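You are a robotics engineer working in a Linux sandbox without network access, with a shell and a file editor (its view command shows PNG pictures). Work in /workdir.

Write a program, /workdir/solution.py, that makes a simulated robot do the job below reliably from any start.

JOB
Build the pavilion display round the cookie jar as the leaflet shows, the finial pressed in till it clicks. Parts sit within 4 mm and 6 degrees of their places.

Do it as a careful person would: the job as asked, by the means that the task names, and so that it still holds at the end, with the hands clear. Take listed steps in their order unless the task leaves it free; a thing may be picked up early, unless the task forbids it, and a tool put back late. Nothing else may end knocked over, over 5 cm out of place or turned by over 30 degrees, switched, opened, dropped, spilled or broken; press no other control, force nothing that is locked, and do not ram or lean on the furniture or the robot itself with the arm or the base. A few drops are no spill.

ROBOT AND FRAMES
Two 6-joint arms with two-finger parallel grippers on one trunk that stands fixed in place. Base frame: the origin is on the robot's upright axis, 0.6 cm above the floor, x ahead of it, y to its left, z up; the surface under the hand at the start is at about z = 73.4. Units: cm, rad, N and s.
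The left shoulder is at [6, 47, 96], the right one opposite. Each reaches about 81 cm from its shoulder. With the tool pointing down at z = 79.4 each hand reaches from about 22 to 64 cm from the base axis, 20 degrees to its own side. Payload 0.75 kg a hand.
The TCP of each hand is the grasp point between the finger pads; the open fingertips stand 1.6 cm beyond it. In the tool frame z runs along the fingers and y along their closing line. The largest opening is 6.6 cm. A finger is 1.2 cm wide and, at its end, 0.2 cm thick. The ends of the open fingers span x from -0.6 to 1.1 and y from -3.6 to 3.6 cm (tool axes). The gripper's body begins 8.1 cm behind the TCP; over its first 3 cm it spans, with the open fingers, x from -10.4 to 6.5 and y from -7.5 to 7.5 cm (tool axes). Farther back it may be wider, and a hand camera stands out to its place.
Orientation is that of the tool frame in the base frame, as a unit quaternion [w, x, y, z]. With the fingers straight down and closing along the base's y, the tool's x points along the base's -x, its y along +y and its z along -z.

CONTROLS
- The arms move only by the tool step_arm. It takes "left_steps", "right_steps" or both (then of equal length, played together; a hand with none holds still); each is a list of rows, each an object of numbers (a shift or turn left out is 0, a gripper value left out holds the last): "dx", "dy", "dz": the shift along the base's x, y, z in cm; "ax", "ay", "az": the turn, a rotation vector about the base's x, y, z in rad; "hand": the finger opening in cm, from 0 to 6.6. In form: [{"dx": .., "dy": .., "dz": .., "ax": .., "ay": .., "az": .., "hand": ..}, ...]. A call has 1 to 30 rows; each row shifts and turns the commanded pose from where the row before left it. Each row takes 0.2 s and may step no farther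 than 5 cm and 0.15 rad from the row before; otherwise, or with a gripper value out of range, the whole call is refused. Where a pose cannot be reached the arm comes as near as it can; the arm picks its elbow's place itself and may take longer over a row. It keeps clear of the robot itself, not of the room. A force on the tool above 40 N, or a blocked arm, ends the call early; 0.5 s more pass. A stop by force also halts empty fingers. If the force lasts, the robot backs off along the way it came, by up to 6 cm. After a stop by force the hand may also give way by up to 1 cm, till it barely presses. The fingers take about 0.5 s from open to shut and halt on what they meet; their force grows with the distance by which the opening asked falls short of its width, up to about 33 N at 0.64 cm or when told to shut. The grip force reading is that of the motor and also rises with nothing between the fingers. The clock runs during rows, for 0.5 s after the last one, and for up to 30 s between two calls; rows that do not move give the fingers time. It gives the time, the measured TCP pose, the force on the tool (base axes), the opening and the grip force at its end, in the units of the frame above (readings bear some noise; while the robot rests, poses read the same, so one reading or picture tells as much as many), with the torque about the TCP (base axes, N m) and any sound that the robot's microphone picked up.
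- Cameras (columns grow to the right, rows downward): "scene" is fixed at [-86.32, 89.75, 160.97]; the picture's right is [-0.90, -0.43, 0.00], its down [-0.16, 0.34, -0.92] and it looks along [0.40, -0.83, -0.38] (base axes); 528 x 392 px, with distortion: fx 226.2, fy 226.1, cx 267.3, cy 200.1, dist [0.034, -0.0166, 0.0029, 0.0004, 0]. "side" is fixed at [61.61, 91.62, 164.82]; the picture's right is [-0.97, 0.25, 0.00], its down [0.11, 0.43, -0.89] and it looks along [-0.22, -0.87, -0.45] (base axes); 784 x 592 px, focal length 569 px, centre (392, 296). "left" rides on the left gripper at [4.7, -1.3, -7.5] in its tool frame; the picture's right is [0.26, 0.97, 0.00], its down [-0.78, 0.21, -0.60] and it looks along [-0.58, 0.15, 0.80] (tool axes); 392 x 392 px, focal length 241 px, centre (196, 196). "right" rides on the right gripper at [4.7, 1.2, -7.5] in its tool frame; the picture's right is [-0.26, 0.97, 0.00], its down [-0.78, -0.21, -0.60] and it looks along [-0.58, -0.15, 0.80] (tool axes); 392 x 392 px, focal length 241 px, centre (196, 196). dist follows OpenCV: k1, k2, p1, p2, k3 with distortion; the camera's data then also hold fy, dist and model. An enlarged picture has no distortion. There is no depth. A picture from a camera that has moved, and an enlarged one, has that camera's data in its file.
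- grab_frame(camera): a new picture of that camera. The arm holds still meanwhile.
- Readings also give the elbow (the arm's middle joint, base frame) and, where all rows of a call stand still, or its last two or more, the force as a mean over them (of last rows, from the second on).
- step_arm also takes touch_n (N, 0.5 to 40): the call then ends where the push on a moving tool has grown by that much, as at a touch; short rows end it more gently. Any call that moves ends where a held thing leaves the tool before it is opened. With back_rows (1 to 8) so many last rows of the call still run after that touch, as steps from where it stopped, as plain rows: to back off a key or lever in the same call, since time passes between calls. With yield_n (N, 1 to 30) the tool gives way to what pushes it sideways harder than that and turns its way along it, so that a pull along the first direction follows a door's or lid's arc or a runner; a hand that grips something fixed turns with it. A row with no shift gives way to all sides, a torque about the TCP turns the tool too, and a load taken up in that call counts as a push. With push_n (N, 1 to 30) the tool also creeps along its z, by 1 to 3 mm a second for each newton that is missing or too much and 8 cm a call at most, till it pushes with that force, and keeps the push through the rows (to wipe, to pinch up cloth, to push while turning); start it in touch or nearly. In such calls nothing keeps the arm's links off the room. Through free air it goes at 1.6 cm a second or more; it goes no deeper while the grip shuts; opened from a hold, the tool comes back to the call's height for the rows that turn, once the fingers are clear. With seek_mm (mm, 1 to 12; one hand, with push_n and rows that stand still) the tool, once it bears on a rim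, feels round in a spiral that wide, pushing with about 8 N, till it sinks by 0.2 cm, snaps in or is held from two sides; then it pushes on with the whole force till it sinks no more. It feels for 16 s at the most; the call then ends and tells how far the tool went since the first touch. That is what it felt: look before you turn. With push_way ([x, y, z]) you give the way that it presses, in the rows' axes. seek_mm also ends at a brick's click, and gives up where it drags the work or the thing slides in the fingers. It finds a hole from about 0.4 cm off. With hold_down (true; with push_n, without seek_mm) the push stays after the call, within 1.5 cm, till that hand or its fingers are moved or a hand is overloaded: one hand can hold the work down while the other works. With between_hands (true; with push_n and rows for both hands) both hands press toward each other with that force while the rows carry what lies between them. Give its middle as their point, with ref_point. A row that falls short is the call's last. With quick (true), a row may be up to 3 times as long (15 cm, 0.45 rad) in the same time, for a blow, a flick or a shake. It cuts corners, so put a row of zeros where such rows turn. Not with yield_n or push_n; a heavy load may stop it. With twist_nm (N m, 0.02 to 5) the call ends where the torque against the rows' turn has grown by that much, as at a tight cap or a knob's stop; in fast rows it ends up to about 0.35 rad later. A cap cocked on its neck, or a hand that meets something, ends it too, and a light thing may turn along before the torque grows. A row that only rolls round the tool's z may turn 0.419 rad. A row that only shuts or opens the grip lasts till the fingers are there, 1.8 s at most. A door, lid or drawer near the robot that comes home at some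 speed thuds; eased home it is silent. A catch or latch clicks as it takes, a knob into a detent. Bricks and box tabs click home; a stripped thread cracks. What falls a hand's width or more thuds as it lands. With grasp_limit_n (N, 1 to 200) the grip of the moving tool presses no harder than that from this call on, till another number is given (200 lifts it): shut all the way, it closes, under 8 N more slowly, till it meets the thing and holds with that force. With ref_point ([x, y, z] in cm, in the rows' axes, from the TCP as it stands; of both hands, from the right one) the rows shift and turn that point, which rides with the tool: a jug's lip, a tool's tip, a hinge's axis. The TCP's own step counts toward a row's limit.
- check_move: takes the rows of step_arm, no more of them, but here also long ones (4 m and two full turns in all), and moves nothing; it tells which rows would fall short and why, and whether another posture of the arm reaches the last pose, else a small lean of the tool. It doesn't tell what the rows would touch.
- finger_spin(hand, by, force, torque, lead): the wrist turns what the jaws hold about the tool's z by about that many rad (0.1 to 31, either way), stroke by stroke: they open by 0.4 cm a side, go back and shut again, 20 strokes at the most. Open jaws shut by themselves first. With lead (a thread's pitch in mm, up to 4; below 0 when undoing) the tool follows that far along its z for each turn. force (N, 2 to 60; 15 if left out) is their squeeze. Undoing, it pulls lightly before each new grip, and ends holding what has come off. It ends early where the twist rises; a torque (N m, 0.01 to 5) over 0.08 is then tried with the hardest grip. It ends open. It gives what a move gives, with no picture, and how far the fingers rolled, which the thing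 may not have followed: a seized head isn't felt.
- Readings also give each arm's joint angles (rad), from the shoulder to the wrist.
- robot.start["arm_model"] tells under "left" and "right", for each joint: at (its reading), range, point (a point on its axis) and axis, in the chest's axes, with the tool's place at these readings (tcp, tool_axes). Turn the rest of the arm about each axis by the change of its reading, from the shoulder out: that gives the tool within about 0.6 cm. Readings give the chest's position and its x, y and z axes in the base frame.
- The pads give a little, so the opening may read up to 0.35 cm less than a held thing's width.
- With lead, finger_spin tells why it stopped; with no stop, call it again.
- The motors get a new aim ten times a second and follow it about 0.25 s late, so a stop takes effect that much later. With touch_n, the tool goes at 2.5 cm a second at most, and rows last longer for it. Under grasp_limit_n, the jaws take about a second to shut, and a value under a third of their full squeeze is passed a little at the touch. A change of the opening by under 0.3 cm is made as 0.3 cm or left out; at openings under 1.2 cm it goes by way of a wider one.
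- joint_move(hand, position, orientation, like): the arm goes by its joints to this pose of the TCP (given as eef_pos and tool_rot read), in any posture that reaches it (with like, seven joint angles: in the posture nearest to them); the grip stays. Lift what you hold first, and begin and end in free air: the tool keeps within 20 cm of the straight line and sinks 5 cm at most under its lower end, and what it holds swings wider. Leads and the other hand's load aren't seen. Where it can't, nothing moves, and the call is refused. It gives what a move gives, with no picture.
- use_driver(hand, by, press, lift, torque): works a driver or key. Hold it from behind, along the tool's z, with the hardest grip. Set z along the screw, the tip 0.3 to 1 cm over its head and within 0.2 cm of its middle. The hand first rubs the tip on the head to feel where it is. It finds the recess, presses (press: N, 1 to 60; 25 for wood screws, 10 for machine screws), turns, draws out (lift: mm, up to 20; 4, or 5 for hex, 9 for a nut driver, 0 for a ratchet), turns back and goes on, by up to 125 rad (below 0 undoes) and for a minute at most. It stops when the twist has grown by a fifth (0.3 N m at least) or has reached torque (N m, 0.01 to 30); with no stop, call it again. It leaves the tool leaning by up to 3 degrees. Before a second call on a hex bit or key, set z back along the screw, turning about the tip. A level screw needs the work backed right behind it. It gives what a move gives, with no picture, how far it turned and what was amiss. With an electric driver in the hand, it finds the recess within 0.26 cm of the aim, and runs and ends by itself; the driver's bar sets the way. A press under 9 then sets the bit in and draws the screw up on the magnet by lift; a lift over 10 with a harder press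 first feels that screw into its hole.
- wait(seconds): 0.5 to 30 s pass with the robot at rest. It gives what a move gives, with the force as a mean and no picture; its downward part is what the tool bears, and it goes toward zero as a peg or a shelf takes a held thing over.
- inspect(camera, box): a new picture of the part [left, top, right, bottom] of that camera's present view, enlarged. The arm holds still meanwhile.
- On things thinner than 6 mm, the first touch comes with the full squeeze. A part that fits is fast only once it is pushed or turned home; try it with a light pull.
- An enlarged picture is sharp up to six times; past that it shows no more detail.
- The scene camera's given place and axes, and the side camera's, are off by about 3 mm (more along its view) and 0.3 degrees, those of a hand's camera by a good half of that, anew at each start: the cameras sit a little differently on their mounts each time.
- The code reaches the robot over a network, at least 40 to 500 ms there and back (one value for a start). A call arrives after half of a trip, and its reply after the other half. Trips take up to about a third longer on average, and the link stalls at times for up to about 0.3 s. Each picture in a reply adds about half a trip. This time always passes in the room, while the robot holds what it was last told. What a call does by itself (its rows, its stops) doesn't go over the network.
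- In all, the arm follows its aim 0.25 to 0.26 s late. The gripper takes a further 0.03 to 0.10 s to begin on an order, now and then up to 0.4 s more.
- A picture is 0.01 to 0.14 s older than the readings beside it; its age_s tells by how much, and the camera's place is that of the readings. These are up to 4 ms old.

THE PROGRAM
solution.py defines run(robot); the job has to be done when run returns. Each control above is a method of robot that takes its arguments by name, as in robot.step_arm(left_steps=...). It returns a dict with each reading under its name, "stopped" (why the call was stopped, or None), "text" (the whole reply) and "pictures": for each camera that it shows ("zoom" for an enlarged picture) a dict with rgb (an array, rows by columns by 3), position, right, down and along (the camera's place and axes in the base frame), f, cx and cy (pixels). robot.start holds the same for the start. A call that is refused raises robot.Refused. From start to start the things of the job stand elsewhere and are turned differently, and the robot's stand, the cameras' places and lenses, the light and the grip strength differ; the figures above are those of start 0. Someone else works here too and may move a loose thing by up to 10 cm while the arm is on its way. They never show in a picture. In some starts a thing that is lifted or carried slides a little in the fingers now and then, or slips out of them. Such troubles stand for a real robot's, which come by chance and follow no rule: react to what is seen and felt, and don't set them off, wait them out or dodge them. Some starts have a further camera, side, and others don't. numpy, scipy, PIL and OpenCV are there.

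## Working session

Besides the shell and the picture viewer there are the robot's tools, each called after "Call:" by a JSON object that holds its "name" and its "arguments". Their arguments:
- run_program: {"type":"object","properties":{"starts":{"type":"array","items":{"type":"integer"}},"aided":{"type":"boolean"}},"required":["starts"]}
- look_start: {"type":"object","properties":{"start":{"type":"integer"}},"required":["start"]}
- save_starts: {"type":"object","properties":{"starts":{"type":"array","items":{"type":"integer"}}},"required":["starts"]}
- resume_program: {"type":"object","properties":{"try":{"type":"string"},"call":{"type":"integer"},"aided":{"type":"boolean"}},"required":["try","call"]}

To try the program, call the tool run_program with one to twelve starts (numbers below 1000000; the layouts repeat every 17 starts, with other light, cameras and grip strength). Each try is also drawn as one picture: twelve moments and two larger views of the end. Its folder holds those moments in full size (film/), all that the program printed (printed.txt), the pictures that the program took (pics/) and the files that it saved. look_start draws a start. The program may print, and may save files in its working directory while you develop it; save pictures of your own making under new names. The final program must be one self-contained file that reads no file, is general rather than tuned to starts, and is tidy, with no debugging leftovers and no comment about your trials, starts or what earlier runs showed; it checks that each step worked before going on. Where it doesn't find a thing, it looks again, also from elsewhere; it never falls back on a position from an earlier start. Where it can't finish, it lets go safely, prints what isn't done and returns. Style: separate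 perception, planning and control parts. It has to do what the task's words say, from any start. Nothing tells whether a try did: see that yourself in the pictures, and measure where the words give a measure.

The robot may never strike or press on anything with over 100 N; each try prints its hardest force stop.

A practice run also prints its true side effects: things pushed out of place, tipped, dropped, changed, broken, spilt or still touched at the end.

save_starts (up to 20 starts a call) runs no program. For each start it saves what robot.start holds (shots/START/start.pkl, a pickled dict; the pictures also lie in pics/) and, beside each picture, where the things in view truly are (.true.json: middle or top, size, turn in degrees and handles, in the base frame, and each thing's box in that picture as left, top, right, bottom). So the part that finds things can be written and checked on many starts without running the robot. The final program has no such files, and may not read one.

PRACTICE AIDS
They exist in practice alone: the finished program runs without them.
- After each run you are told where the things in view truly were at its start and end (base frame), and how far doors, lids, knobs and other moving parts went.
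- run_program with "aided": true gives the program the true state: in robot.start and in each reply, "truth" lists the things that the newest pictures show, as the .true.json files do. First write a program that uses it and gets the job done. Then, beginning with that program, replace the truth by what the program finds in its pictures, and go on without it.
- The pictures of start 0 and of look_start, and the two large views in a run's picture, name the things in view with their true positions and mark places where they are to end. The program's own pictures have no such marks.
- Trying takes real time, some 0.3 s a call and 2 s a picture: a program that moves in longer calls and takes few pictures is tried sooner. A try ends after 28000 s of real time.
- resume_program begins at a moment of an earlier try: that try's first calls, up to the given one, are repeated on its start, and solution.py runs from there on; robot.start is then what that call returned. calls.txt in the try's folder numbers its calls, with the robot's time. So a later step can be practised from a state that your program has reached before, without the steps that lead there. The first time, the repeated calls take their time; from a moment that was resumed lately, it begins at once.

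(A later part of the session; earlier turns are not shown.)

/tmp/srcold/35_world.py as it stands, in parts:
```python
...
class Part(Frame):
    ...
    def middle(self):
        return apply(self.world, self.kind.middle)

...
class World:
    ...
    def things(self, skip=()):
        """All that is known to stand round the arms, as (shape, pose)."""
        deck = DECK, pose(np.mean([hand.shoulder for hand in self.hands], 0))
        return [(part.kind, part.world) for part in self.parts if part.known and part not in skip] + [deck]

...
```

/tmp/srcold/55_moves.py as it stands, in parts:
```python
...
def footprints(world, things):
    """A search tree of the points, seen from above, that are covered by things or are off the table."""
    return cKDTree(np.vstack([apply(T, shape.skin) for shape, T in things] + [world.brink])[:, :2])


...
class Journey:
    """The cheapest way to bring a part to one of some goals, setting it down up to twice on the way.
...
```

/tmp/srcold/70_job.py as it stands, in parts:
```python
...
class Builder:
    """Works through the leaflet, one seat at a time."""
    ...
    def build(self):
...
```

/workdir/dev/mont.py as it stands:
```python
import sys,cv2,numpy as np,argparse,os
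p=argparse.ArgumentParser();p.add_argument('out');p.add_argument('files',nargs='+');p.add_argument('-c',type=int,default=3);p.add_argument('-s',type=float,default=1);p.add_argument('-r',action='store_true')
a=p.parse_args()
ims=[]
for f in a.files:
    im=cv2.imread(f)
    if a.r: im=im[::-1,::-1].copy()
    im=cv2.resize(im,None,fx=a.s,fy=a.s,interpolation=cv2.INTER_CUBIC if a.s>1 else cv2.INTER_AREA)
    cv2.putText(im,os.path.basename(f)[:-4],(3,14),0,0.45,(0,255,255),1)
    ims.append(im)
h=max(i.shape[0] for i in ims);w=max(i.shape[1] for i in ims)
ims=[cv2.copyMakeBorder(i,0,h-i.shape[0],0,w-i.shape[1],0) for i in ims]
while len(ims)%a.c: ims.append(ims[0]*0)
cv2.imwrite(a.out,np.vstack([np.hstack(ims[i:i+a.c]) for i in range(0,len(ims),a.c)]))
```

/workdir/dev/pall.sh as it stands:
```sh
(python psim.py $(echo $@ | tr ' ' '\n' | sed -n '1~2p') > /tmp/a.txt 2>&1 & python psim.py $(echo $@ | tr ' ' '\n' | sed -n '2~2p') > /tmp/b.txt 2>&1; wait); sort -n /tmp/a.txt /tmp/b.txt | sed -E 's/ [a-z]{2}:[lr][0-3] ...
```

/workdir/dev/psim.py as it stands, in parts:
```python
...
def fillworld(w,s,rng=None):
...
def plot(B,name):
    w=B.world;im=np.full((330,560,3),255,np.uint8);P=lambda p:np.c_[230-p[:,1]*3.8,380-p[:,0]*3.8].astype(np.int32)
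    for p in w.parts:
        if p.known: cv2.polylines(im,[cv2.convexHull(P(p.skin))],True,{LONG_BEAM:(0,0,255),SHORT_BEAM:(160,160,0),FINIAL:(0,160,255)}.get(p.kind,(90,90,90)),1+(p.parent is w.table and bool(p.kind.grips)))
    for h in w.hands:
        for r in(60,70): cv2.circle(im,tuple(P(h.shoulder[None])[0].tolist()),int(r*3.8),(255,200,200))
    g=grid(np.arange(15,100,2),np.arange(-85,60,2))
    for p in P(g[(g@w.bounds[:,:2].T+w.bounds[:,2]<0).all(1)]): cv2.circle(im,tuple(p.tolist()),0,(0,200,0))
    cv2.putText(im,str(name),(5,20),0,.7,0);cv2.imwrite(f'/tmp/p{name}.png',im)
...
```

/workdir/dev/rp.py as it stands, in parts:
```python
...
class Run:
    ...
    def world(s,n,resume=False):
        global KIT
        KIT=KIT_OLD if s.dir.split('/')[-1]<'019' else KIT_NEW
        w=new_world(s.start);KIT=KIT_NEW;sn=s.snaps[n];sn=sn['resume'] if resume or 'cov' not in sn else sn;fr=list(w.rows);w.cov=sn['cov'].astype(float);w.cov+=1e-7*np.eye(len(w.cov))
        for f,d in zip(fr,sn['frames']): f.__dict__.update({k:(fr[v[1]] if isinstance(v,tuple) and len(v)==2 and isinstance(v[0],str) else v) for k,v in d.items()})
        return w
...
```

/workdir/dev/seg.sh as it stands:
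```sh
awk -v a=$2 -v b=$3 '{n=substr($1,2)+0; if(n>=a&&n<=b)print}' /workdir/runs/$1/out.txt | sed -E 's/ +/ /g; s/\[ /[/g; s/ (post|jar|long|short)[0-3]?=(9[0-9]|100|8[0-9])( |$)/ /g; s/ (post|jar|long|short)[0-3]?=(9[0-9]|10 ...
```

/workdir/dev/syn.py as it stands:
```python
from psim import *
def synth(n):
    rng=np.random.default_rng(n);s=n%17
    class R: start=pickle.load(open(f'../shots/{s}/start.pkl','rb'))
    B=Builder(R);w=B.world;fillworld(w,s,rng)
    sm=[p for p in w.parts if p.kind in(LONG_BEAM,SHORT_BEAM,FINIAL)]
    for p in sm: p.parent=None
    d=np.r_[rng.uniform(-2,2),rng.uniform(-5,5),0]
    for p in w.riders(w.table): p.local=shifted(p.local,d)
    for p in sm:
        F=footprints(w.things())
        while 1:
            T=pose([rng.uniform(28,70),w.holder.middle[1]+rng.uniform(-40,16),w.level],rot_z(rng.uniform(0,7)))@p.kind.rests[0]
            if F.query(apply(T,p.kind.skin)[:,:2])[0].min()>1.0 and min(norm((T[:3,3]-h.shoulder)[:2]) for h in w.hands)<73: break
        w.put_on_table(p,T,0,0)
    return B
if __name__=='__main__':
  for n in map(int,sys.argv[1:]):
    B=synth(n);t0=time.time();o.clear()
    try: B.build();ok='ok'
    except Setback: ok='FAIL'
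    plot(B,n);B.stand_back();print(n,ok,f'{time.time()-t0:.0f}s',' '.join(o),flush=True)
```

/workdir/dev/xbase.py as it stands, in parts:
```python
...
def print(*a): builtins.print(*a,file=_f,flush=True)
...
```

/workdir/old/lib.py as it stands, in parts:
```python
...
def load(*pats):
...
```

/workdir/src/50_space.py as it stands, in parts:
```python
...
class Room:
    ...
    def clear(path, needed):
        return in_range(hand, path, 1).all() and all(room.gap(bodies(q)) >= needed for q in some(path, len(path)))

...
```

View /tmp/m.jpg

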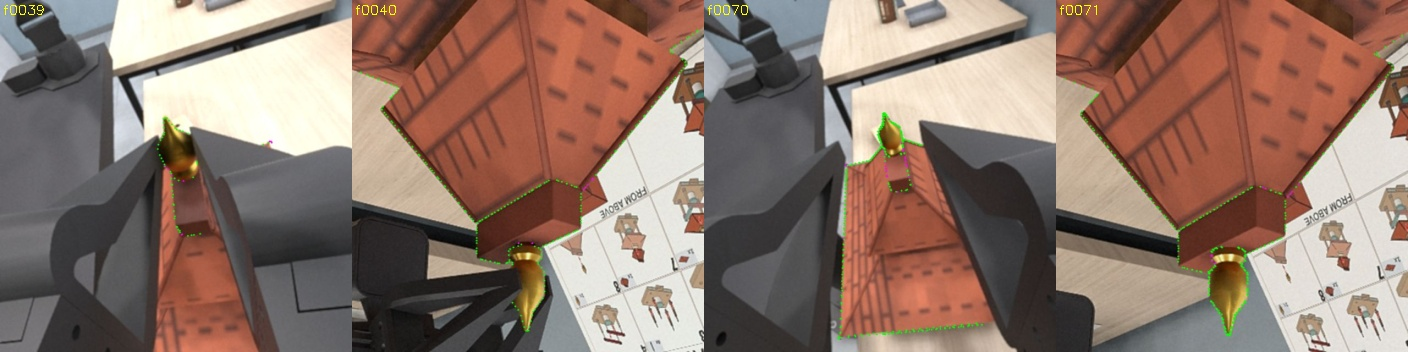

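```bash
cd /workdir/dev; for d in $(ls -d ../runs/01[78]_* | grep -v "start170013\|018_start17$"); do x=$(grep -o " [a-z0-9]*![0-9]*w*" $d/out.txt | tr -d '\n'); [ -n "$x" ] && echo $(basename $d) $x; done; grep -h -B3 -A4 "left the tool" ../runs/01[678]_*/out.txt | sed -E 's/ +/ /g' | cut -c1-170; sh seg.sh 018_start170013 373 380; sh seg.sh 018_start170004 650 665 | cut -c1-150; grep "PICK finial" ../runs/018_start170004/out.txt
python - <<'E'
s=open('psim.py').read()
s=s.replace("o=[]\ndef go","""    b,m=pickle.load(open('brinks.pkl','rb'))[s%17];w.brink=b+(w.plinth.middle-m)
brink=lambda w,p:w.brink
o=[]
def go""")
s=s.replace("P(g[(g@w.bounds[:,:2].T+w.bounds[:,2]<0).all(1)])","P(w.brink)")
open('psim.py','w').write(s)
s=open('syn.py').read()
s=s.replace("    for p in sm:\n        F=footprints(w.things())","    w.brink=w.brink+d\n    for p in sm:\n        F=footprints(w,w.things())").replace("min()>1.0 and","min()>1.0 and F.query(T[:2,3])[0]>1.5 and")
open('syn.py','w').write(s)
E
sh pall.sh $(seq 0 16) 170012 170004
```

```text
017_start0 finial!0w
017_start1 ! leafle!43w !
017_start11 !
017_start12 finial!8w post1!3 post1!39 !
017_start14 !
017_start16 !
017_start2 jar!4w !
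017_start5 jar!0w holder!65w
017_start6 !
017_start8 jar!2w !
017_start9 !
018_start170001 steep!16w !
018_start170003 !
018_start170004 jar!37w leafle!43w ! steep!34
018_start170007 leafle!19w short0!43w !
018_start170010 !
018_start170015 finial!0w !
018_start39 short1!32w !
[1056] SETBACK the plinth is not where it was
[1056] SET finial right cost 2.2 lean 0.94>0.60 open 3.8 at [ 36.72 -9.99 106.73] to table [ 52.46 -17.26 0.76] t=1392 real=2527 cpu=57
[1057] see #1057r finial=80/0.00(0.3,-0.2,-0.2)
[1059] !! step_arm stopped in row 23 (right hand): the held thing left the tool; the commanded pose is now the measured one ['stopped in row 23 (right hand): the held thi
[1059] SETBACK the right arm stopped short
[1061] SET finial right cost 2.2 lean 0.59>0.60 open 3.8 at [ 52.6 -18.77 84.46] to table [ 52.46 -17.26 0.76] t=1408 real=2559 cpu=57
[1062] see #1062r finial?1
[1063] SETBACK the finial has slipped
--
[182] glide -0.08 3 [ 0.04 -0.15 0.08] [-0.6 -0.7 -5.3]
[182] LAY short0 right cost 6.4 lean 0.60>0.60 open 3.8 at [51.93 5.56 76.11] to table [ 58. -60. 0.8] t=277 real=304 cpu=22
[183] see #183r short0=98/0.34(0.5,-0.2,-0.3)
[184] !! step_arm stopped in row 5 (right hand): the held thing left the tool; the commanded pose is now the measured one ['stopped in row 5 (right hand): the held thing 
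[184] SETBACK the right arm stopped short
[185] anchor right [ 0. -1.88 -0.18 0.18 0.24 -0.18]
[186] LOSE short0
[186] SEARCH short0 [51.89 5.18 86.46]
--
[369] glide -0.08 2 [0.11 0.07 0.08] [ 6.8 4.5 -5.5]
[369] SET long1 right cost 0.2 lean 0.01>0.00 open 3.8 at [ 49.72 -21.21 75.59] to plinth [-0. 5. 13.6] t=452 real=454 cpu=33
[370] see #370r long1=99w/0.11(0.0,-0.3,-0.1)
[371] !! step_arm stopped in row 7 (right hand): the held thing left the tool; the commanded pose is now the measured one ['stopped in row 7 (right hand): the held thing 
[371] SETBACK the right arm stopped short
[372] anchor right [ 0. -1.85 -0.17 0.01 0.35 -0.03]
[373] LOSE long1
[373] SEARCH long1 [ 49.36 -21.37 89.83]
[373] LOSE long1
[373] SEARCH long1 [49.36 -21.37 89.83]
[377] see #376r plinth=86w leafle=100w/0.23(-0.3,-0.8,0.0) holder?53w post0=74 long0=100w short0=100w short1=84w finial=83w #376SPOT:long1100/102(-0.0,-0.5,-0.1)
[377] PICK long1 right cost 0.7 lean 0.00>0.00 open 3.8 at [49.27 -21.39 74.23] to plinth [0. 5. 13.6] t=461 real=463 cpu=34
[380] see #380r long1=100w short0=100w short1=100w finial=93
[650] glide 0.29 5 [-0.04 0. 0.29] [2.1 0.8 7.3]
[650] letgo [-0.01 -0. 0.03] [-0.01 -0. 0.03] [-0.01 0.01 0.04] [-0.01 0.01 0.04]
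[655] glide 0.09 3 [0.01 0.02 -0.09] [-14.7 -2.5 -7.4]
[657] see #657l plinth=84w wide=90 #656r plinth=83w wide=99
[657] see #657l steep=92 #656r steep?55 #657l steep=92 #656r steep?54
[657] DONE [0.09 -0.01 -0. -0. 0. -0. ]
[657] SETBACK no finial can be brought to its seat
[657] PICK finial right cost 8.2 lean 0.30>0.30 open 3.8 at [27.2 -32.4 74.53] to table [40.34 -73.85 0.8 ] t=1093 real=1311 cpu=86
[661] see #661r holder=75 finial=95w/0.20(0.1,0.0,-0.1)
[664] glide 0.01 3 [0.05 0.07 0.03] [2.7 -0.6 3.7]
[665] see #665r finial=99w
[657] PICK finial right cost 8.2 lean 0.30>0.30 open 3.8 at [ 27.2  -32.4   74.53] to table [ 40.34 -73.85   0.8 ] t=1093 real=1311 cpu=86
[687] PICK finial right cost 3.0 lean 0.90>0.67 open 3.8 at [ 39.93 -75.12  74.5 ] to plinth [-0.   0.  28.7] t=1179 real=1356 cpu=88
                       ~~~~~^^^^^^^^^^^^^^^^^^^^^^
                       ~~~~~^^^^^^^^^^^^^^^^^^^^^^
                   ^^^^^^^^
                   ^^^^^^^^
         ~~~~~~~^^
         ~~~~~~~^^
       ~~~~^^^^^^^^^^^^
       ~~~~^^^^^^^^^^^^
    for picture in pictures:
    for picture in pictures:
    if step(*arguments):
    if step(*arguments):
    self.persist(self.take_stock)
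    self.persist(self.take_stock)
    self.world.brink = brink(self.world, pictures)
    self.world.brink = brink(self.world, pictures)
    try: B.build();ok='ok'
    try: B.build();ok='ok'
    ~~~~~~~~~~~~^^^^^^^^^^^^^^^^^
    ~~~~~~~~~~~~^^^^^^^^^^^^^^^^^
  File "/workdir/dev/psim.py", line 73, in <module>
  File "/workdir/dev/psim.py", line 73, in <module>
  File "/workdir/src/40_vision.py", line 38, in brink
  File "/workdir/src/40_vision.py", line 38, in brink
  File "/workdir/src/70_job.py", line 17, in build
  File "/workdir/src/70_job.py", line 17, in build
  File "/workdir/src/70_job.py", line 31, in persist
  File "/workdir/src/70_job.py", line 31, in persist
  File "/workdir/src/70_job.py", line 53, in take_stock
  File "/workdir/src/70_job.py", line 53, in take_stock
Traceback (most recent call last):
Traceback (most recent call last):
TypeError: 'int' object is not iterable
TypeError: 'int' object is not iterable
```

```bash
cd /workdir/dev; sed -i 's/^brink=lambda w,p:w.brink/import lib;lib.brink=lambda w,p:w.brink/' psim.py; sed -i "s/        global KIT$/        import lib/; s/        KIT=KIT_OLD/        lib.KIT=KIT_OLD/; s/;KIT=KIT_NEW;/;lib.KIT=KIT_NEW;/" rp.py;  sh pall.sh $(seq 0 16) 170012 170004 | head -30
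```

```text
0 ok 19s . DRAW-sh:r[-6. -5.] . . lo:r6(0.6)* . . fi:l7(0.3>0.3)* fi:r3(0.8>0.8)
1 ok 21s . DRAW-lo:r[-6. -6.] DRAW-lo:l[-6.  5.] sh:r6(0.6)* . . . fi:r2(0.6>1.0)
2 ok 31s st:r0(0.0)* lo:r2(0.5)* DRAW-pl:r[-14.  -6.] . DRAW-sh:l[-6.  5.] . . lo:l4(0.1)* . sh:l5(0.5)* . fi:r4(0.0>1.6)
3 ok 15s . DRAW-sh:r[-7. -3.] . po:l4(0.9) lo:r4(0.7) lo:l5(0.5)* . sh:l4(0.6) sh:r5(0.7) . fi:r2(0.6>1.0)
4 ok 41s . DRAW-lo:r[-6. -5.] . . lo:l4(0.3)* . sh:r4(0.6) . fi:r7(0.3>0.3)* fi:r2(0.6>1.0)
5 ok 24s . DRAW-lo:r[-8.  1.] DRAW-sh:l[-8.  2.] fi:r5(0.1>0.1)* . po:r5(0.9) lo:r4(0.4) lo:l5(0.1)* . sh:l6(0.3)* . sh:l8(0.8)* . fi:r2(0.6>1.0)
6 ok 21s . . lo:l18(0.6)* lo:r9(0.8) . fi:l2(0.6>1.0)
7 ok 17s . DRAW-sh:l[-7.  3.] . . lo:l4(0.0)* . sh:l5(0.9) . fi:l3(0.6>1.0)
8 ok 21s . DRAW-sh:l[-6.  5.] . po:r5(1.1) po:l6(0.9) lo:l4(0.0)* . lo:l5(0.8) . sh:l4(0.5)* . fi:l8(0.6>0.6)* fi:r3(0.3>1.3)
9 ok 20s . DRAW-sh:l[-8.  1.] . lo:l6(0.1)* . lo:l5(0.0)* . sh:l5(0.1)* . sh:l4(0.4)* . fi:l6(0.0>0.0)* fi:r2(0.6>1.0)
10 ok 22s . DRAW-sh:l[-3.  1.] DRAW-sh:r[-8. -3.] . . lo:r4(0.4) . sh:l5(0.6)* . fi:l6(0.1>0.1)* fi:r2(0.6>1.0)
11 ok 24s . sh:r6(0.3)* DRAW-sh:r[-7. -4.] . . . fi:l6(0.3>0.3)* fi:r2(0.6>1.0)
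12 ok 27s . DRAW-lo:l[-8.  0.] DRAW-sh:r[-3. -8.] sh:r4(0.5)* fi:r6(0.3>0.3)* . po:l4(0.9) . lo:l4(0.0)* . sh:l4(0.8) . fi:r2(0.6>1.0)
13 ok 15s . . lo:r5(0.8) sh:l3(0.0)* . sh:r5(0.8) . fi:r4(0.3>1.3)
14 ok 21s co:r0(0.1)* DRAW-pl:r[-4. -6.] . DRAW-sh:l[-7.  4.] . lo:l5(0.0)* . sh:l4(0.1)* . wi:r4(0.6) . fi:r3(0.6>1.0)
15 ok 18s . . lo:l4(0.1)* . lo:l4(0.3)* . sh:l4(0.3)* . sh:r6(0.8) . fi:r4(0.6>1.0)
16 ok 20s . sh:r7(0.6)* . po:r5(0.9) lo:l4(0.0)* . lo:l5(0.5)* . . fi:l9(0.3>0.3)* fi:l3(0.6>1.0)
170004 ok 41s . DRAW-lo:r[-6. -5.] . . lo:l4(0.3)* . sh:r4(0.6) . fi:r7(0.3>0.3)* fi:r2(0.6>1.0)
170012 ok 27s . DRAW-lo:l[-8.  0.] DRAW-sh:r[-3. -8.] sh:r4(0.5)* fi:r6(0.3>0.3)* . po:l4(0.9) . lo:l4(0.0)* . sh:l5(0.6) . fi:r2(0.6>1.0)
```

```bash
cd /workdir/dev; cat > t23.py <<'E'
from syn import *
import collections
_c=lib.crowding;C=[]
def cr(room,hand,kind,place,g,w):
    r=_c(room,hand,kind,place,g,w);C.append((hand.name[0],*(place[:3,3]//9*9).astype(int).tolist(),bool(np.isinf(r))));return r
lib.crowding=cr
_f=Journey.first_move
def fm(s):
    C.clear();r=_f(s)
    if len(C)>500 or r and r.cost>14:
        print(s.part.kind.name,s.part.middle.round(),len(s.rooms),len(C),r and round(r.cost,1),collections.Counter(C).most_common(4));plot(B,sys.argv[1])
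    return r
Journey.first_move=fm
s=int(sys.argv[1])
if s<100:
    class R: start=pickle.load(open(f'../shots/{s}/start.pkl','rb'))
    B=Builder(R);fillworld(B.world,s,np.random.default_rng(s))
else: B=synth(s)
B.build()
E
python t23.py 4 & python t23.py 6; wait; python mont.py /tmp/m.png /tmp/p4.png /tmp/p6.png -c 2 -s 1
```

```text
long beam [58. 14. 74.] 1 749 10.7 [(('r', 27, 0, 72, True), 124), (('l', 27, 0, 72, True), 97), (('r', 36, -18, 81, False), 68), (('l', 18, 9, 72, True), 68)]
long beam [58. 14. 74.] 2 594 10.0 [(('r', 27, 0, 72, True), 109), (('r', 36, -18, 81, False), 59), (('l', 18, 9, 72, True), 56), (('r', 18, 9, 72, True), 56)]
long beam [58. 14. 74.] 1 751 10.7 [(('r', 27, 0, 72, True), 124), (('l', 27, 0, 72, True), 97), (('r', 36, -18, 81, False), 68), (('l', 18, 9, 72, True), 68)]
long beam [58. 14. 74.] 1 1397 18.3 [(('r', 27, 0, 72, True), 198), (('l', 27, 0, 72, True), 172), (('l', 18, 9, 72, True), 168), (('r', 18, 9, 72, True), 168)]
finial [ 27. -32.  74.] 1 2030 7.0 [(('r', 36, -63, 72, True), 185), (('r', 27, -27, 72, True), 174), (('r', 36, -27, 72, True), 128), (('r', 45, -63, 72, True), 108)]
finial [ 27. -32.  74.] 2 832 6.1 [(('r', 27, -36, 72, True), 153), (('r', 27, -27, 72, True), 143), (('r', 36, -27, 72, True), 82), (('r', 27, -27, 72, False), 74)]
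finial [ 27. -32.  74.] 1 1069 6.9 [(('r', 36, -63, 72, True), 105), (('r', 27, -27, 72, True), 83), (('r', 36, -27, 72, True), 75), (('r', 36, -72, 72, True), 67)]
```

View /tmp/m.png

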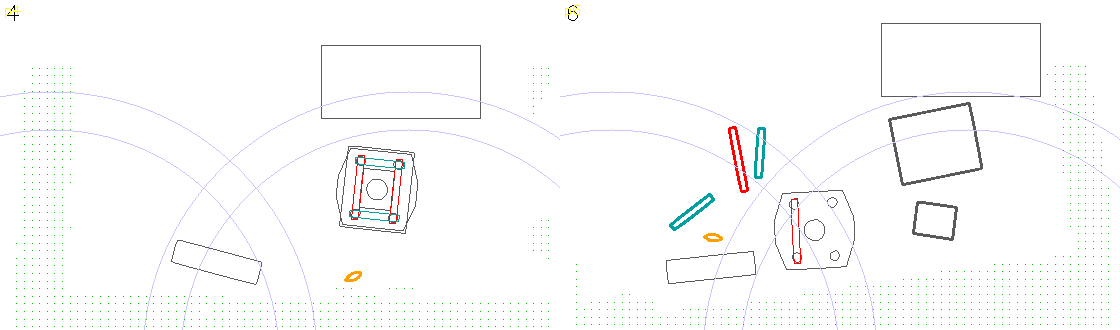

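```bash
cd /workdir; ls; ls dev src; wc -l src/*; cat src/10_math.py src/20_solids.py src/25_parts.py
```

```text
dev
old
pics
runs
shots
solution.py
src
start0
dev:
G.json
brinks.pkl
build.py
cal.py
cal2.py
calf.py
e1.py
ed.py
kin.py
kin2.py
layouts.py
lib.py
log.py
mont.py
o1.txt
pall.sh
plot.py
pshapes.py
psim.py
reg.py
res.py
res_finial.pkl
res_holder.pkl
res_jar.pkl
res_long beam.pkl
res_plinth.pkl
res_short beam.pkl
res_steep roof.pkl
res_wide roof.pkl
rp.py
rs.py
s1.py
seg.sh
skim.sh
stands.py
sv.py
syn.py
t1.py
t10.py
t11.py
t12.py
t13.py
t14.py
t15.py
t16.py
t17.py
t18.py
t19.py
t2.py
t20.py
t21.py
t22.py
t23.py
t3.py
t4.py
t5.py
t6.py
t7.py
t8.py
t9.py
x1.py
x2.py
x3.py
x4.py
x5.py
xbase.py
y1.py
y2.py

src:
10_math.py
20_solids.py
25_parts.py
27_kinematics.py
30_fit.py
35_world.py
40_vision.py
50_space.py
55_moves.py
57_seats.py
60_control.py
65_handling.py
70_job.py
   127 src/10_math.py
   220 src/20_solids.py
   144 src/25_parts.py
    54 src/27_kinematics.py
   200 src/30_fit.py
   197 src/35_world.py
   266 src/40_vision.py
   135 src/50_space.py
   288 src/55_moves.py
   107 src/57_seats.py
   162 src/60_control.py
   282 src/65_handling.py
   107 src/70_job.py
  2289 total
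"""Builds the pavilion display round the cookie jar. Units: cm, rad, N and s."""
import itertools
from collections import namedtuple
from contextlib import suppress

import cv2
import numpy as np
from scipy.linalg import block_diag
from scipy.optimize import linear_sum_assignment
from scipy.spatial import ConvexHull, cKDTree
from scipy.spatial.transform import Rotation

# =============================================================================
# Geometry: poses are 4 x 4 matrices, twists are (shift, rotation vector)
# =============================================================================

X, Y, UP = np.eye(3)


def turn_about(axis, angles):
    """Rotation matrices about the coordinate axis with this index."""
    i, j = (axis + 1) % 3, (axis + 2) % 3
    R = np.zeros(np.shape(angles) + (3, 3))
    R[..., axis, axis] = 1
    R[..., i, i] = R[..., j, j] = np.cos(angles)
    R[..., j, i] = np.sin(angles)
    R[..., i, j] = -R[..., j, i]
    return R


def rot_x(angles):
    return turn_about(0, angles)


def rot_y(angles):
    return turn_about(1, angles)


def rot_z(angles):
    return turn_about(2, angles)


def rot(vector):
    return cv2.Rodrigues(np.array(vector, float))[0]


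def rotvec(R):
    return Rotation.from_matrix(R).as_rotvec()


def swing(a, b):
    """The least rotation that takes direction a to direction b."""
    return rot(unit(np.cross(a, b)) * angle_between(a, b))


def pose(p=(0, 0, 0), R=np.eye(3)):
    T = np.zeros(np.broadcast_shapes(np.shape(p)[:-1], R.shape[:-2]) + (4, 4))
    T[..., :3, :3], T[..., :3, 3], T[..., 3, 3] = R, p, 1
    return T


def inverse(T):
    return np.linalg.inv(T)


def apply(T, points):
    return np.asarray(points, float) @ T[:3, :3].T + T[:3, 3]


def shifted(T, shift):
    return pose(T[..., :3, 3] + shift, T[..., :3, :3])


def withdrawn(T, distance):
    """T moved back along its own z."""
    return shifted(T, -np.asarray(distance)[..., None] * T[..., :3, 2])


def twisted(T, twist):
    """T shifted, and turned about its own origin, in its parent's axes."""
    return pose(T[:3, 3] + twist[:3], rot(twist[3:]) @ T[:3, :3])


def twist_to(A, B):
    """The twist that takes A to B."""
    return np.r_[B[:3, 3] - A[:3, 3], rotvec(B[:3, :3] @ A[:3, :3].T)]


def spread(shift, turn):
    """The covariance of a twist with these standard deviations (one each, or one per axis)."""
    return np.diag(np.r_[np.broadcast_to(shift, 3), np.broadcast_to(turn, 3)] ** 2 + 1e-9)


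def norm(v):
    return np.linalg.norm(v, axis=-1)


def unit(v):
    v = np.asarray(v, float)
    return v / np.maximum(norm(v), 1e-9)[..., None]


def heading(v):
    return np.arctan2(v[..., 1], v[..., 0])


def angle_between(a, b):
    return np.arccos(np.clip((unit(a) * unit(b)).sum(-1), -1, 1))


def around(count):
    return np.arange(count) * 2 * np.pi / count


def grid(*axes):
    """All combinations of the values on these axes, one to a row."""
    return np.array(list(itertools.product(*axes)), float)


def first(candidates):
    return next(filter(None, candidates), None)


def beyond(value, limit):
    return np.maximum(value - limit, 0)


# =============================================================================
# Models: convex solids, holes, and the shapes made of them
# =============================================================================


class Solid:
    """A convex body. One without a material is not looked for in pictures."""

    def __init__(self, corners, material=None):
        self.corners, self.material = np.array(corners, float), material
        hull = ConvexHull(self.corners)
        self.triangles = self.corners[hull.simplices]
        self.planes = np.unique(hull.equations.round(5), axis=0)
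        self.middle = (self.corners.min(0) + self.corners.max(0)) / 2
        self.radius = norm(self.corners - self.middle).max()

    def distance(self, points):
        """A lower bound on the distance from each point; below zero inside."""
        return (points @ self.planes[:, :3].T + self.planes[:, 3]).max(-1)

    def hides(self, points, eye, swell):
        """Whether the solid, swollen by so much, lies between each point and the eye."""
        a = points @ self.planes[:, :3].T + (self.planes[:, 3] - swell)
        b = self.planes[:, :3] @ eye + self.planes[:, 3] - swell
        t = a / np.where(np.abs(a - b) < 1e-9, 1e-9, a - b)
        enter = np.where(a > 0, t, 0).max(1)
        leave = np.where(b > 0, t, 1).min(1)
        return (enter < leave) & ~((a > 0) & (b > 0)).any(1)

    def surface(self, spacing):
        points = []
        for a, b, c in self.triangles:
            count = int(1.5 * norm([b - a, c - a, c - b]).max() / spacing) + 1
            i, j = np.tril_indices(count + 1)
            points.append(a + (np.outer(i, b - a) + np.outer(j, c - b)) / count)
        points = np.vstack([self.corners] + points)
        return points[np.unique(np.rint(points / spacing) @ (1e6, 1e3, 1), return_index=True)[1]]


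class Block(Solid):
    """A solid with straight edges."""

    TRIM = 0.1

    def __init__(self, corners, material=None):
        super().__init__(corners, material)
        on = np.abs(self.corners @ self.planes[:, :3].T + self.planes[:, 3]) < 1e-3
        self.edges = [(self.corners[i], self.corners[j], self.planes[on[i] & on[j]])
                      for i, j in itertools.combinations(range(len(on)), 2)
                      if (on[i] & on[j]).sum() == 2]

    def outline(self, eye, spacing):
        """Yields points, tangents and outward normals of the silhouette from the eye."""
        for a, b, faces in self.edges:
            front = faces[:, :3] @ eye + faces[:, 3] > 0
            if front[0] != front[1]:
                yield segment(a, b, faces[:, :3].sum(0), spacing, self.TRIM)


class Hip(Block):
    """A hipped roof. Ribs cover its sloping edges, so only the level ones are outlined."""

    TRIM = 0.5

    def __init__(self, corners):
        super().__init__(corners, "tile")
        self.edges = [e for e in self.edges if e[0][2] == e[1][2]]


class Turned(Solid):
    """A solid of revolution with the profile (z, radius) about the z of a frame."""

    def __init__(self, profile, material=None, frame=np.eye(4)):
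        super().__init__(apply(frame, [(r * np.cos(a), r * np.sin(a), z)
                                       for z, r in profile for a in around(12)]), material)
        self.frame, self.profile = frame, np.array(profile, float)
        step = np.diff(self.profile, axis=0)
        self.normals = np.vstack([(-1, 0), unit(np.c_[-step[:, 1], step[:, 0]]), (1, 0)])

    def outline(self, eye, spacing):
        R = self.frame[:3, :3]
        for points, tangents, normals in self._outline(apply(inverse(self.frame), eye), spacing):
            yield apply(self.frame, points), tangents @ R.T, normals @ R.T

    def _outline(self, eye, spacing):
        off_axis = max(norm(eye[:2]), 1e-6)
        for k, (z, r) in enumerate(self.profile):
            points, tangents, radial = circle(z * UP, r, spacing)
            below, above = (nz * UP + nr * radial for nz, nr in self.normals[k:k + 2])
            keep = (((eye - points) * below).sum(1) > 0) != (((eye - points) * above).sum(1) > 0)
            yield points[keep], tangents[keep], (below + above)[keep]
        for (z0, r0), (z1, r1), (nz, nr) in zip(self.profile, self.profile[1:], self.normals[1:]):
            cosine = (r0 + (z0 - eye[2]) * nz / nr) / off_axis
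            if abs(cosine) < 1:
                for radial in rot_z(heading(eye) + np.arccos(cosine) * np.array([-1, 1])) @ X:
                    yield segment(r0 * radial + z0 * UP, r1 * radial + z1 * UP,
                                  nz * UP + nr * radial, spacing, 0.03)


class Hole:
    """A chamfered bore in a face that looks along +z or -z; it shows as a dark spot."""

    material = "hole"

    def __init__(self, mouth, radius, chamfer, facing=1):
        self.mouth = np.array(mouth, float)
        self.radius, self.chamfer, self.out = radius, chamfer, facing * UP

    def outline(self, eye, spacing):
        if unit(eye - self.mouth) @ self.out < 0.3:
            return
        points, tangents, radial = circle(self.mouth - self.chamfer * self.out, self.radius,
                                          min(spacing, self.radius * 0.6))
        rays = eye - points
        points = points + rays * (self.chamfer / (rays @ self.out))[:, None]
        keep = norm(points - self.mouth) < self.radius + self.chamfer
        yield points[keep], tangents[keep], radial[keep]


def segment(a, b, normal, spacing, trim):
    way, length = unit(b - a), norm(b - a) - 2 * trim
    count = max(int(length / spacing + 0.7), 0)
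    along = trim + (np.arange(count) + 0.5) * length / max(count, 1)
    return a + along[:, None] * way, np.tile(way, (count, 1)), np.tile(normal, (count, 1))


def circle(centre, radius, spacing):
    axes = rot_z(around(max(int(2 * np.pi * radius / spacing), 6)))
    return centre + radius * axes[..., 0], axes[..., 1], axes[..., 0]


def loft(*sections):
    """The corners of rectangular sections, each (z, half length, half width)."""
    return np.vstack([grid((-x, x), (-y, y), [z]) for z, x, y in sections])


def ribs(foot, head, radius):
    """The rods along the four sloping edges of a roof, from one section to another."""
    return [Turned([(0, radius), (norm(b - a), radius)], "tile", pose(a, swing(UP, b - a)))
            for a, b in zip(loft(foot), loft(head))]


def passes(body, rays, eye, swell):
    """Whether each ray from the eye passes through the bounding sphere of a solid or shape."""
    to = body.middle - eye
    return to @ to - np.maximum(rays @ to, 0) ** 2 < (body.radius + 2 * abs(swell)) ** 2


class Shape:
    """Solids and holes in one frame, and a skin of points on them."""

    def __init__(self, solids, holes=(), spacing=0.6):
        self.solids, self.holes = list(solids), list(holes)
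        self._enclose(np.vstack([s.corners for s in self.solids]))
        skins = [s.surface(spacing) for s in self.solids]
        self.skin = np.vstack(skins)
        self.materials = np.repeat([s.material or "" for s in self.solids], [len(s) for s in skins])

    def _enclose(self, corners):
        self.corners, self.low, self.high = corners, corners.min(0), corners.max(0)
        self.middle = (self.low + self.high) / 2
        self.radius = norm(corners - self.middle).max()

    def gap(self, points, most):
        """A lower bound, capped at most, on the distance to the nearest of the points."""
        points = points[((points > self.low - most) & (points < self.high + most)).all(1)]
        return min(s.distance(points).min(initial=most) for s in self.solids) if len(points) else most

    def hides(self, points, eye, swell, material=None):
        hidden = np.zeros(len(points), bool)
        rays = unit(points - eye)
        if passes(self, rays, eye, swell).any():
            for solid in self.solids:
                if material in (None, solid.material):
                    near = passes(solid, rays, eye, swell) & ~hidden
                    if near.any():
                        hidden[near] = solid.hides(points[near], eye, swell)
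        return hidden

    def runs(self, eye, spacing):
        return [(*run, np.full(len(run[0]), feature.material))
                for feature in self.solids + self.holes if feature.material
                for run in feature.outline(eye, spacing)]

    def outline(self, eye, spacing):
        """Points, tangents, normals, materials and edge numbers of what shows from the eye."""
        runs = [(*np.zeros((3, 0, 3)), np.full(0, ""))] + self.runs(eye, spacing)
        columns = [np.concatenate(c) for c in zip(*runs)]
        columns.append(np.repeat(np.arange(len(runs)), [len(run[0]) for run in runs]))
        shown = ~self.hides(columns[0], eye, -0.01)
        return [c[shown] for c in columns]


class Group(Shape):
    """Bodies, each (shape, pose), that are looked for as one."""

    def __init__(self, bodies):
        self.bodies = bodies
        self._enclose(np.vstack([apply(T, shape.corners) for shape, T in bodies]))
        self.skin = np.vstack([apply(T, shape.skin) for shape, T in bodies])
        self.materials = np.concatenate([shape.materials for shape, _ in bodies])

    def hides(self, points, eye, swell, material=None):
        return hidden_by(self.bodies, points, eye, swell, material)

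    def runs(self, eye, spacing):
        return [(apply(T, points), tangents @ T[:3, :3].T, normals @ T[:3, :3].T, materials)
                for shape, T in self.bodies
                for points, tangents, normals, materials in shape.runs(apply(inverse(T), eye), spacing)]


def hidden_by(bodies, points, eye, swell, material=None):
    """Whether any of the bodies, each (shape, pose), lies between each point and the eye."""
    hidden = np.zeros(len(points), bool)
    for shape, T in bodies:
        R, origin = T[:3, :3], T[:3, 3]
        hidden |= shape.hides((points - origin) @ R, (eye - origin) @ R, swell, material)
    return hidden


# =============================================================================
# Models: the kit and the robot
# =============================================================================

# A place to hold a part by: a point, the closing lines through it, the width there, how far the
# fingertips go past the point, and the greatest lean of the tool from the upright.
Grip = namedtuple("Grip", "point lines width depth lean")

HALF_TURNS = pose(R=rot_z(around(2)))
ALL_ROUND = pose(R=rot_z(around(24)))
PIN_PLACES = grid((-7, 7), (-5, 5), [0])


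class Kind(Shape):
    """A kind of thing on the table, and how it is handled.

    rests: the ways it can lie on the table. turns: the turns that leave it as it was.
    mates: its points that enter the seat. lead: how far it goes in.
    play: how far off the mates may be as it starts in.
    """

    def __init__(self, name, solids, holes=(), rests=(np.eye(4),), turns=(np.eye(4),),
                 grips=(), mates=((0, 0, 0),), lead=0.0, play=0.0, spacing=0.6):
        super().__init__(solids, holes, spacing)
        self.name, self.grips, self.lead, self.play = name, grips, lead, play
        self.rests, self.turns, self.mates = np.array(rests), np.array(turns), np.array(mates, float)
        self.round = turns is ALL_ROUND

    def nearest_copy(self, T, like):
        """Of the poses that look the same as T, the one that is turned least from like."""
        if self.round:
            return pose(T[:3, 3], swing(like[:3, 2], T[:3, 2]) @ like[:3, :3])
        return max(T @ self.turns, key=lambda copy: np.trace(like[:3, :3].T @ copy[:3, :3]))

    def resting(self, T, level):
        """The pose that a part comes to rest in when it is let go on the table at about T."""
        copy, rest = max(itertools.product(T @ self.turns, self.rests), key=lambda pair: pair[0][2, :3] @ pair[1][2, :3])
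        M = copy[:3, :3] @ rest[:3, :3].T
        rest = pose(level * UP, rot_z(np.arctan2(M[1, 0] - M[0, 1], M[0, 0] + M[1, 1]))) @ rest
        return shifted(rest, (apply(T, self.middle) - apply(rest, self.middle)) * (1, 1, 0))


def beam(name, colour, half_span, lead):
    return Kind(name, [Block(loft((-0.78, half_span + 1.48, 0.78), (0.78, half_span + 1.48, 0.78)), colour)],
                [Hole((x, 0, 0.78 * side), 0.4, 0.09, side) for x, side in grid((-half_span, half_span), (-1, 1))],
                rests=pose(0.8 * UP, rot_x([0, np.pi / 2])),
                turns=np.concatenate([HALF_TURNS, HALF_TURNS @ pose(R=rot_x(np.pi))]),
                grips=[Grip((x, 0, 0), (Y, -Y, UP, -UP), 1.6, 1.2, 1.0) for x in (0, 3 - half_span, half_span - 3)],
                mates=grid((-half_span, half_span), [0], [0]), lead=lead, play=0.12)


def lying(height, slope=0.0):
    return pose(height * UP, rot_y(np.pi / 2 + slope))


PLINTH = Kind("plinth",
              [Block(loft((0.24, 9.98, 7.975), (2.8, 9.98, 7.975)), "wood"),
               Solid(loft((0, 3.1, 10.4), (1.1, 3.1, 10.4), (1.9, 3.1, 9.2)))],
              [Hole(p + 2.8 * UP, 0.61, 0.08) for p in PIN_PLACES], turns=HALF_TURNS)
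HOLDER = Kind("post holder", [Block(loft((0, 11.5, 2.96), (2.4, 11.5, 2.96)), "pale")],
              [Hole((9, 0, 2.4), 0.35, 0.08)])
LEAFLET = Kind("leaflet",
               [Block(np.vstack([grid((-21, 21), (-9.6, -9.3), [0.1]), grid((-21, 21), (5.8, 6.1), [26.4])]), "paper"),
                Solid(np.vstack([grid((-21, 21), (-9.2, 9.7), [0]), grid((-21, 21), [6], [26])]))],
               spacing=1.2)
JAR = Kind("cookie jar",
           [Turned([(0, 2.6), (4.62, 2.6)]), Turned([(4.62, 2.75), (5.57, 2.75), (5.7, 2.67)], "teal")],
           rests=(np.eye(4), lying(2.6, -0.03)), turns=ALL_ROUND,
           grips=[Grip((0, 0, 5.1), (Y, -Y), 5.5, 1.5, 0.9)], lead=0.8, play=0.1)
POST = Kind("post",
            [Turned([(-1.6, 0.4), (-1.4, 0.54), (0, 0.54)], "wood"),
             Turned([(0, 1.27), (0.39, 1.27), (1.38, 0.97)], "dark"),
             Turned([(1.38, 0.81), (10, 0.81)], "wood"),
             Turned([(10, 0.345), (13.6, 0.345), (13.9, 0.18)], "pale")],
            rests=[lying(1.32, 0.052)], turns=ALL_ROUND,
            grips=[Grip((0, 0, 8.3), (Y, -Y), 1.6, 1.3, 1.3)], mates=[(0, 0, -1.6)], lead=1.6, play=0.1)
LONG_BEAM = beam("long beam", "red", 7, 3.9)
SHORT_BEAM = beam("short beam", "teal", 5, 2.3)
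BEAMS = (LONG_BEAM, SHORT_BEAM)
WIDE_ROOF = Kind("wide roof",
                 [Block(loft((0, 10, 8), (0.97, 10, 8)), "wood"),
                  Hip(loft((0.97, 10.6, 8.6), (3.55, 5, 3.97))),
                  Block(loft((3.53, 2.58, 1.79), (5.14, 2.58, 1.79), (5.35, 2.36, 1.57)), "pale"),
                  *ribs((1.06, 10.6, 8.6), (3.46, 5, 3.97), 0.15)],
                 [Hole(p, 0.42, 0.1, -1) for p in PIN_PLACES], turns=HALF_TURNS,
                 grips=[Grip((0, 0, 4.65), (Y, -Y), 3.6, 0.7, 0.8), Grip((0, 0, 4.65), (X, -X), 5.2, 0.7, 0.8)],
                 mates=PIN_PLACES, lead=0.7, play=0.13)
STEEP_ROOF = Kind("steep roof",
                  [Block(loft((0, 4.09, 3.09), (2.12, 4.09, 3.09)), "wood"),
                   Hip(loft((2.12, 5.1, 4.125), (7.5, 2.53, 0.77))),
                   Block(loft((7.5, 2.72, 0.725), (9.1, 2.72, 0.725)), "ridge"),
                   *ribs((2.26, 5.1, 4.125), (7.47, 2.53, 0.77), 0.155)],
                  [Hole((0, 0, 9.1), 0.305, 0.08)], turns=HALF_TURNS,
                  grips=[Grip((0, 0, 8.5), (Y, -Y), 1.5, 0.7, 0.8)],
                  mates=loft((0, 2.6, 1.8)), lead=1.8, play=0.12)
FINIAL = Kind("finial",
              [Turned([(-1, 0.18), (-0.85, 0.275), (0, 0.275)], "gold"),
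               Turned([(0, 0.69), (0.3, 0.69), (0.5, 0.48)], "gold"),
               Turned([(0.5, 0.48), (0.9, 0.79), (1.9, 0.79), (2.6, 0.28)], "gold"),
               Turned([(2.6, 0.28), (3.4, 0.07)], "gold")],
              rests=[lying(0.8)], turns=ALL_ROUND,
              grips=[Grip((0, 0, 1.4), (Y, -Y), 1.6, 0.6, 1.1),
                     *(Grip((0, y, 1.2), (UP, -UP), 4.4, 0.6, 0.8) for y in (-0.2, 0.2))],
              mates=[(0, 0, -1)], lead=1.0, play=0.07, spacing=0.3)

KIT = (PLINTH, LEAFLET, WIDE_ROOF, STEEP_ROOF, HOLDER, POST, POST, POST, POST,
       LONG_BEAM, LONG_BEAM, SHORT_BEAM, SHORT_BEAM, JAR, FINIAL)
# Kinds whose outline does not tell which way round they lie.
TOLD_BY_HOLES = (HOLDER, *BEAMS)
HOLDER_SEATS = pose(grid((-9, -4.5, 0, 4.5), [0], [2.4]))
# The leaflet's steps in their order: a kind of part, and its seats in the plinth's frame.
STEPS = {JAR: pose([(0, 0, 2.0)]),
         POST: pose(PIN_PLACES + 2.8 * UP),
         LONG_BEAM: pose(grid([0], (-5, 5), [13.6])),
         SHORT_BEAM: pose(grid((-7, 7), [0], [15.2]), rot_z(np.pi / 2)),
         WIDE_ROOF: pose([(0, 0, 16.0)]),
         STEEP_ROOF: pose([(0, 0, 19.6)]),
         FINIAL: pose([(0, 0, 28.7)])}

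# The kind of part whose pin, tenon or hole takes each kind.
BEARERS = {LONG_BEAM: POST, SHORT_BEAM: POST, WIDE_ROOF: POST, STEEP_ROOF: WIDE_ROOF, FINIAL: STEEP_ROOF}

WIDEST = 6.6
FINGERTIP = np.array([0.3, 0, 1.6])


def finger(side, opening=0.0):
    """The solids of one finger, in the tool's frame."""
    blade = np.vstack([grid((-0.17, 0.8), (0, 0.22), [1.6]), grid((-1.97, 1.9), (0.48, 2.32), [-3.6])])
    root = np.vstack([grid((-2.07, 2.0), (0.38, 2.42), [-3.5]), grid((-2.1, 2.9), (0.3, 2.8), (-4.6, -8))])
    blade, root = ((corners + opening / 2 * Y) * (1, side, 1) for corners in (blade, root))
    return [Block(blade, "dark"), Solid(root)]


FINGERS = {side: Shape(finger(side), spacing=1.5) for side in (-1, 1)}
LENS = Shape([Solid(grid((3, 6.8), (-3, 3), (-11, -6.8)))], spacing=1.5)
GRIPPER = Shape([Solid(grid((-4, 4), (-7.8, 7.8), (-12, -7.9))),
                 Solid(grid((-10.8, 0), (-3, 3), (-15, -7.9))),
                 Solid(grid((-3.8, 3.8), (-3.5, 3.5), (-23, -12)))], spacing=1.5)
LINK = Shape([Solid(grid((-3.2, 3.2), (-4, 4), (-3, 32)))], spacing=2)
# The front of the deck that the arms stand on, from midway between the shoulders.
DECK = Shape([Solid(grid((6, 13), (-66, 66), (-18, -12.2)))], spacing=1.5)
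```

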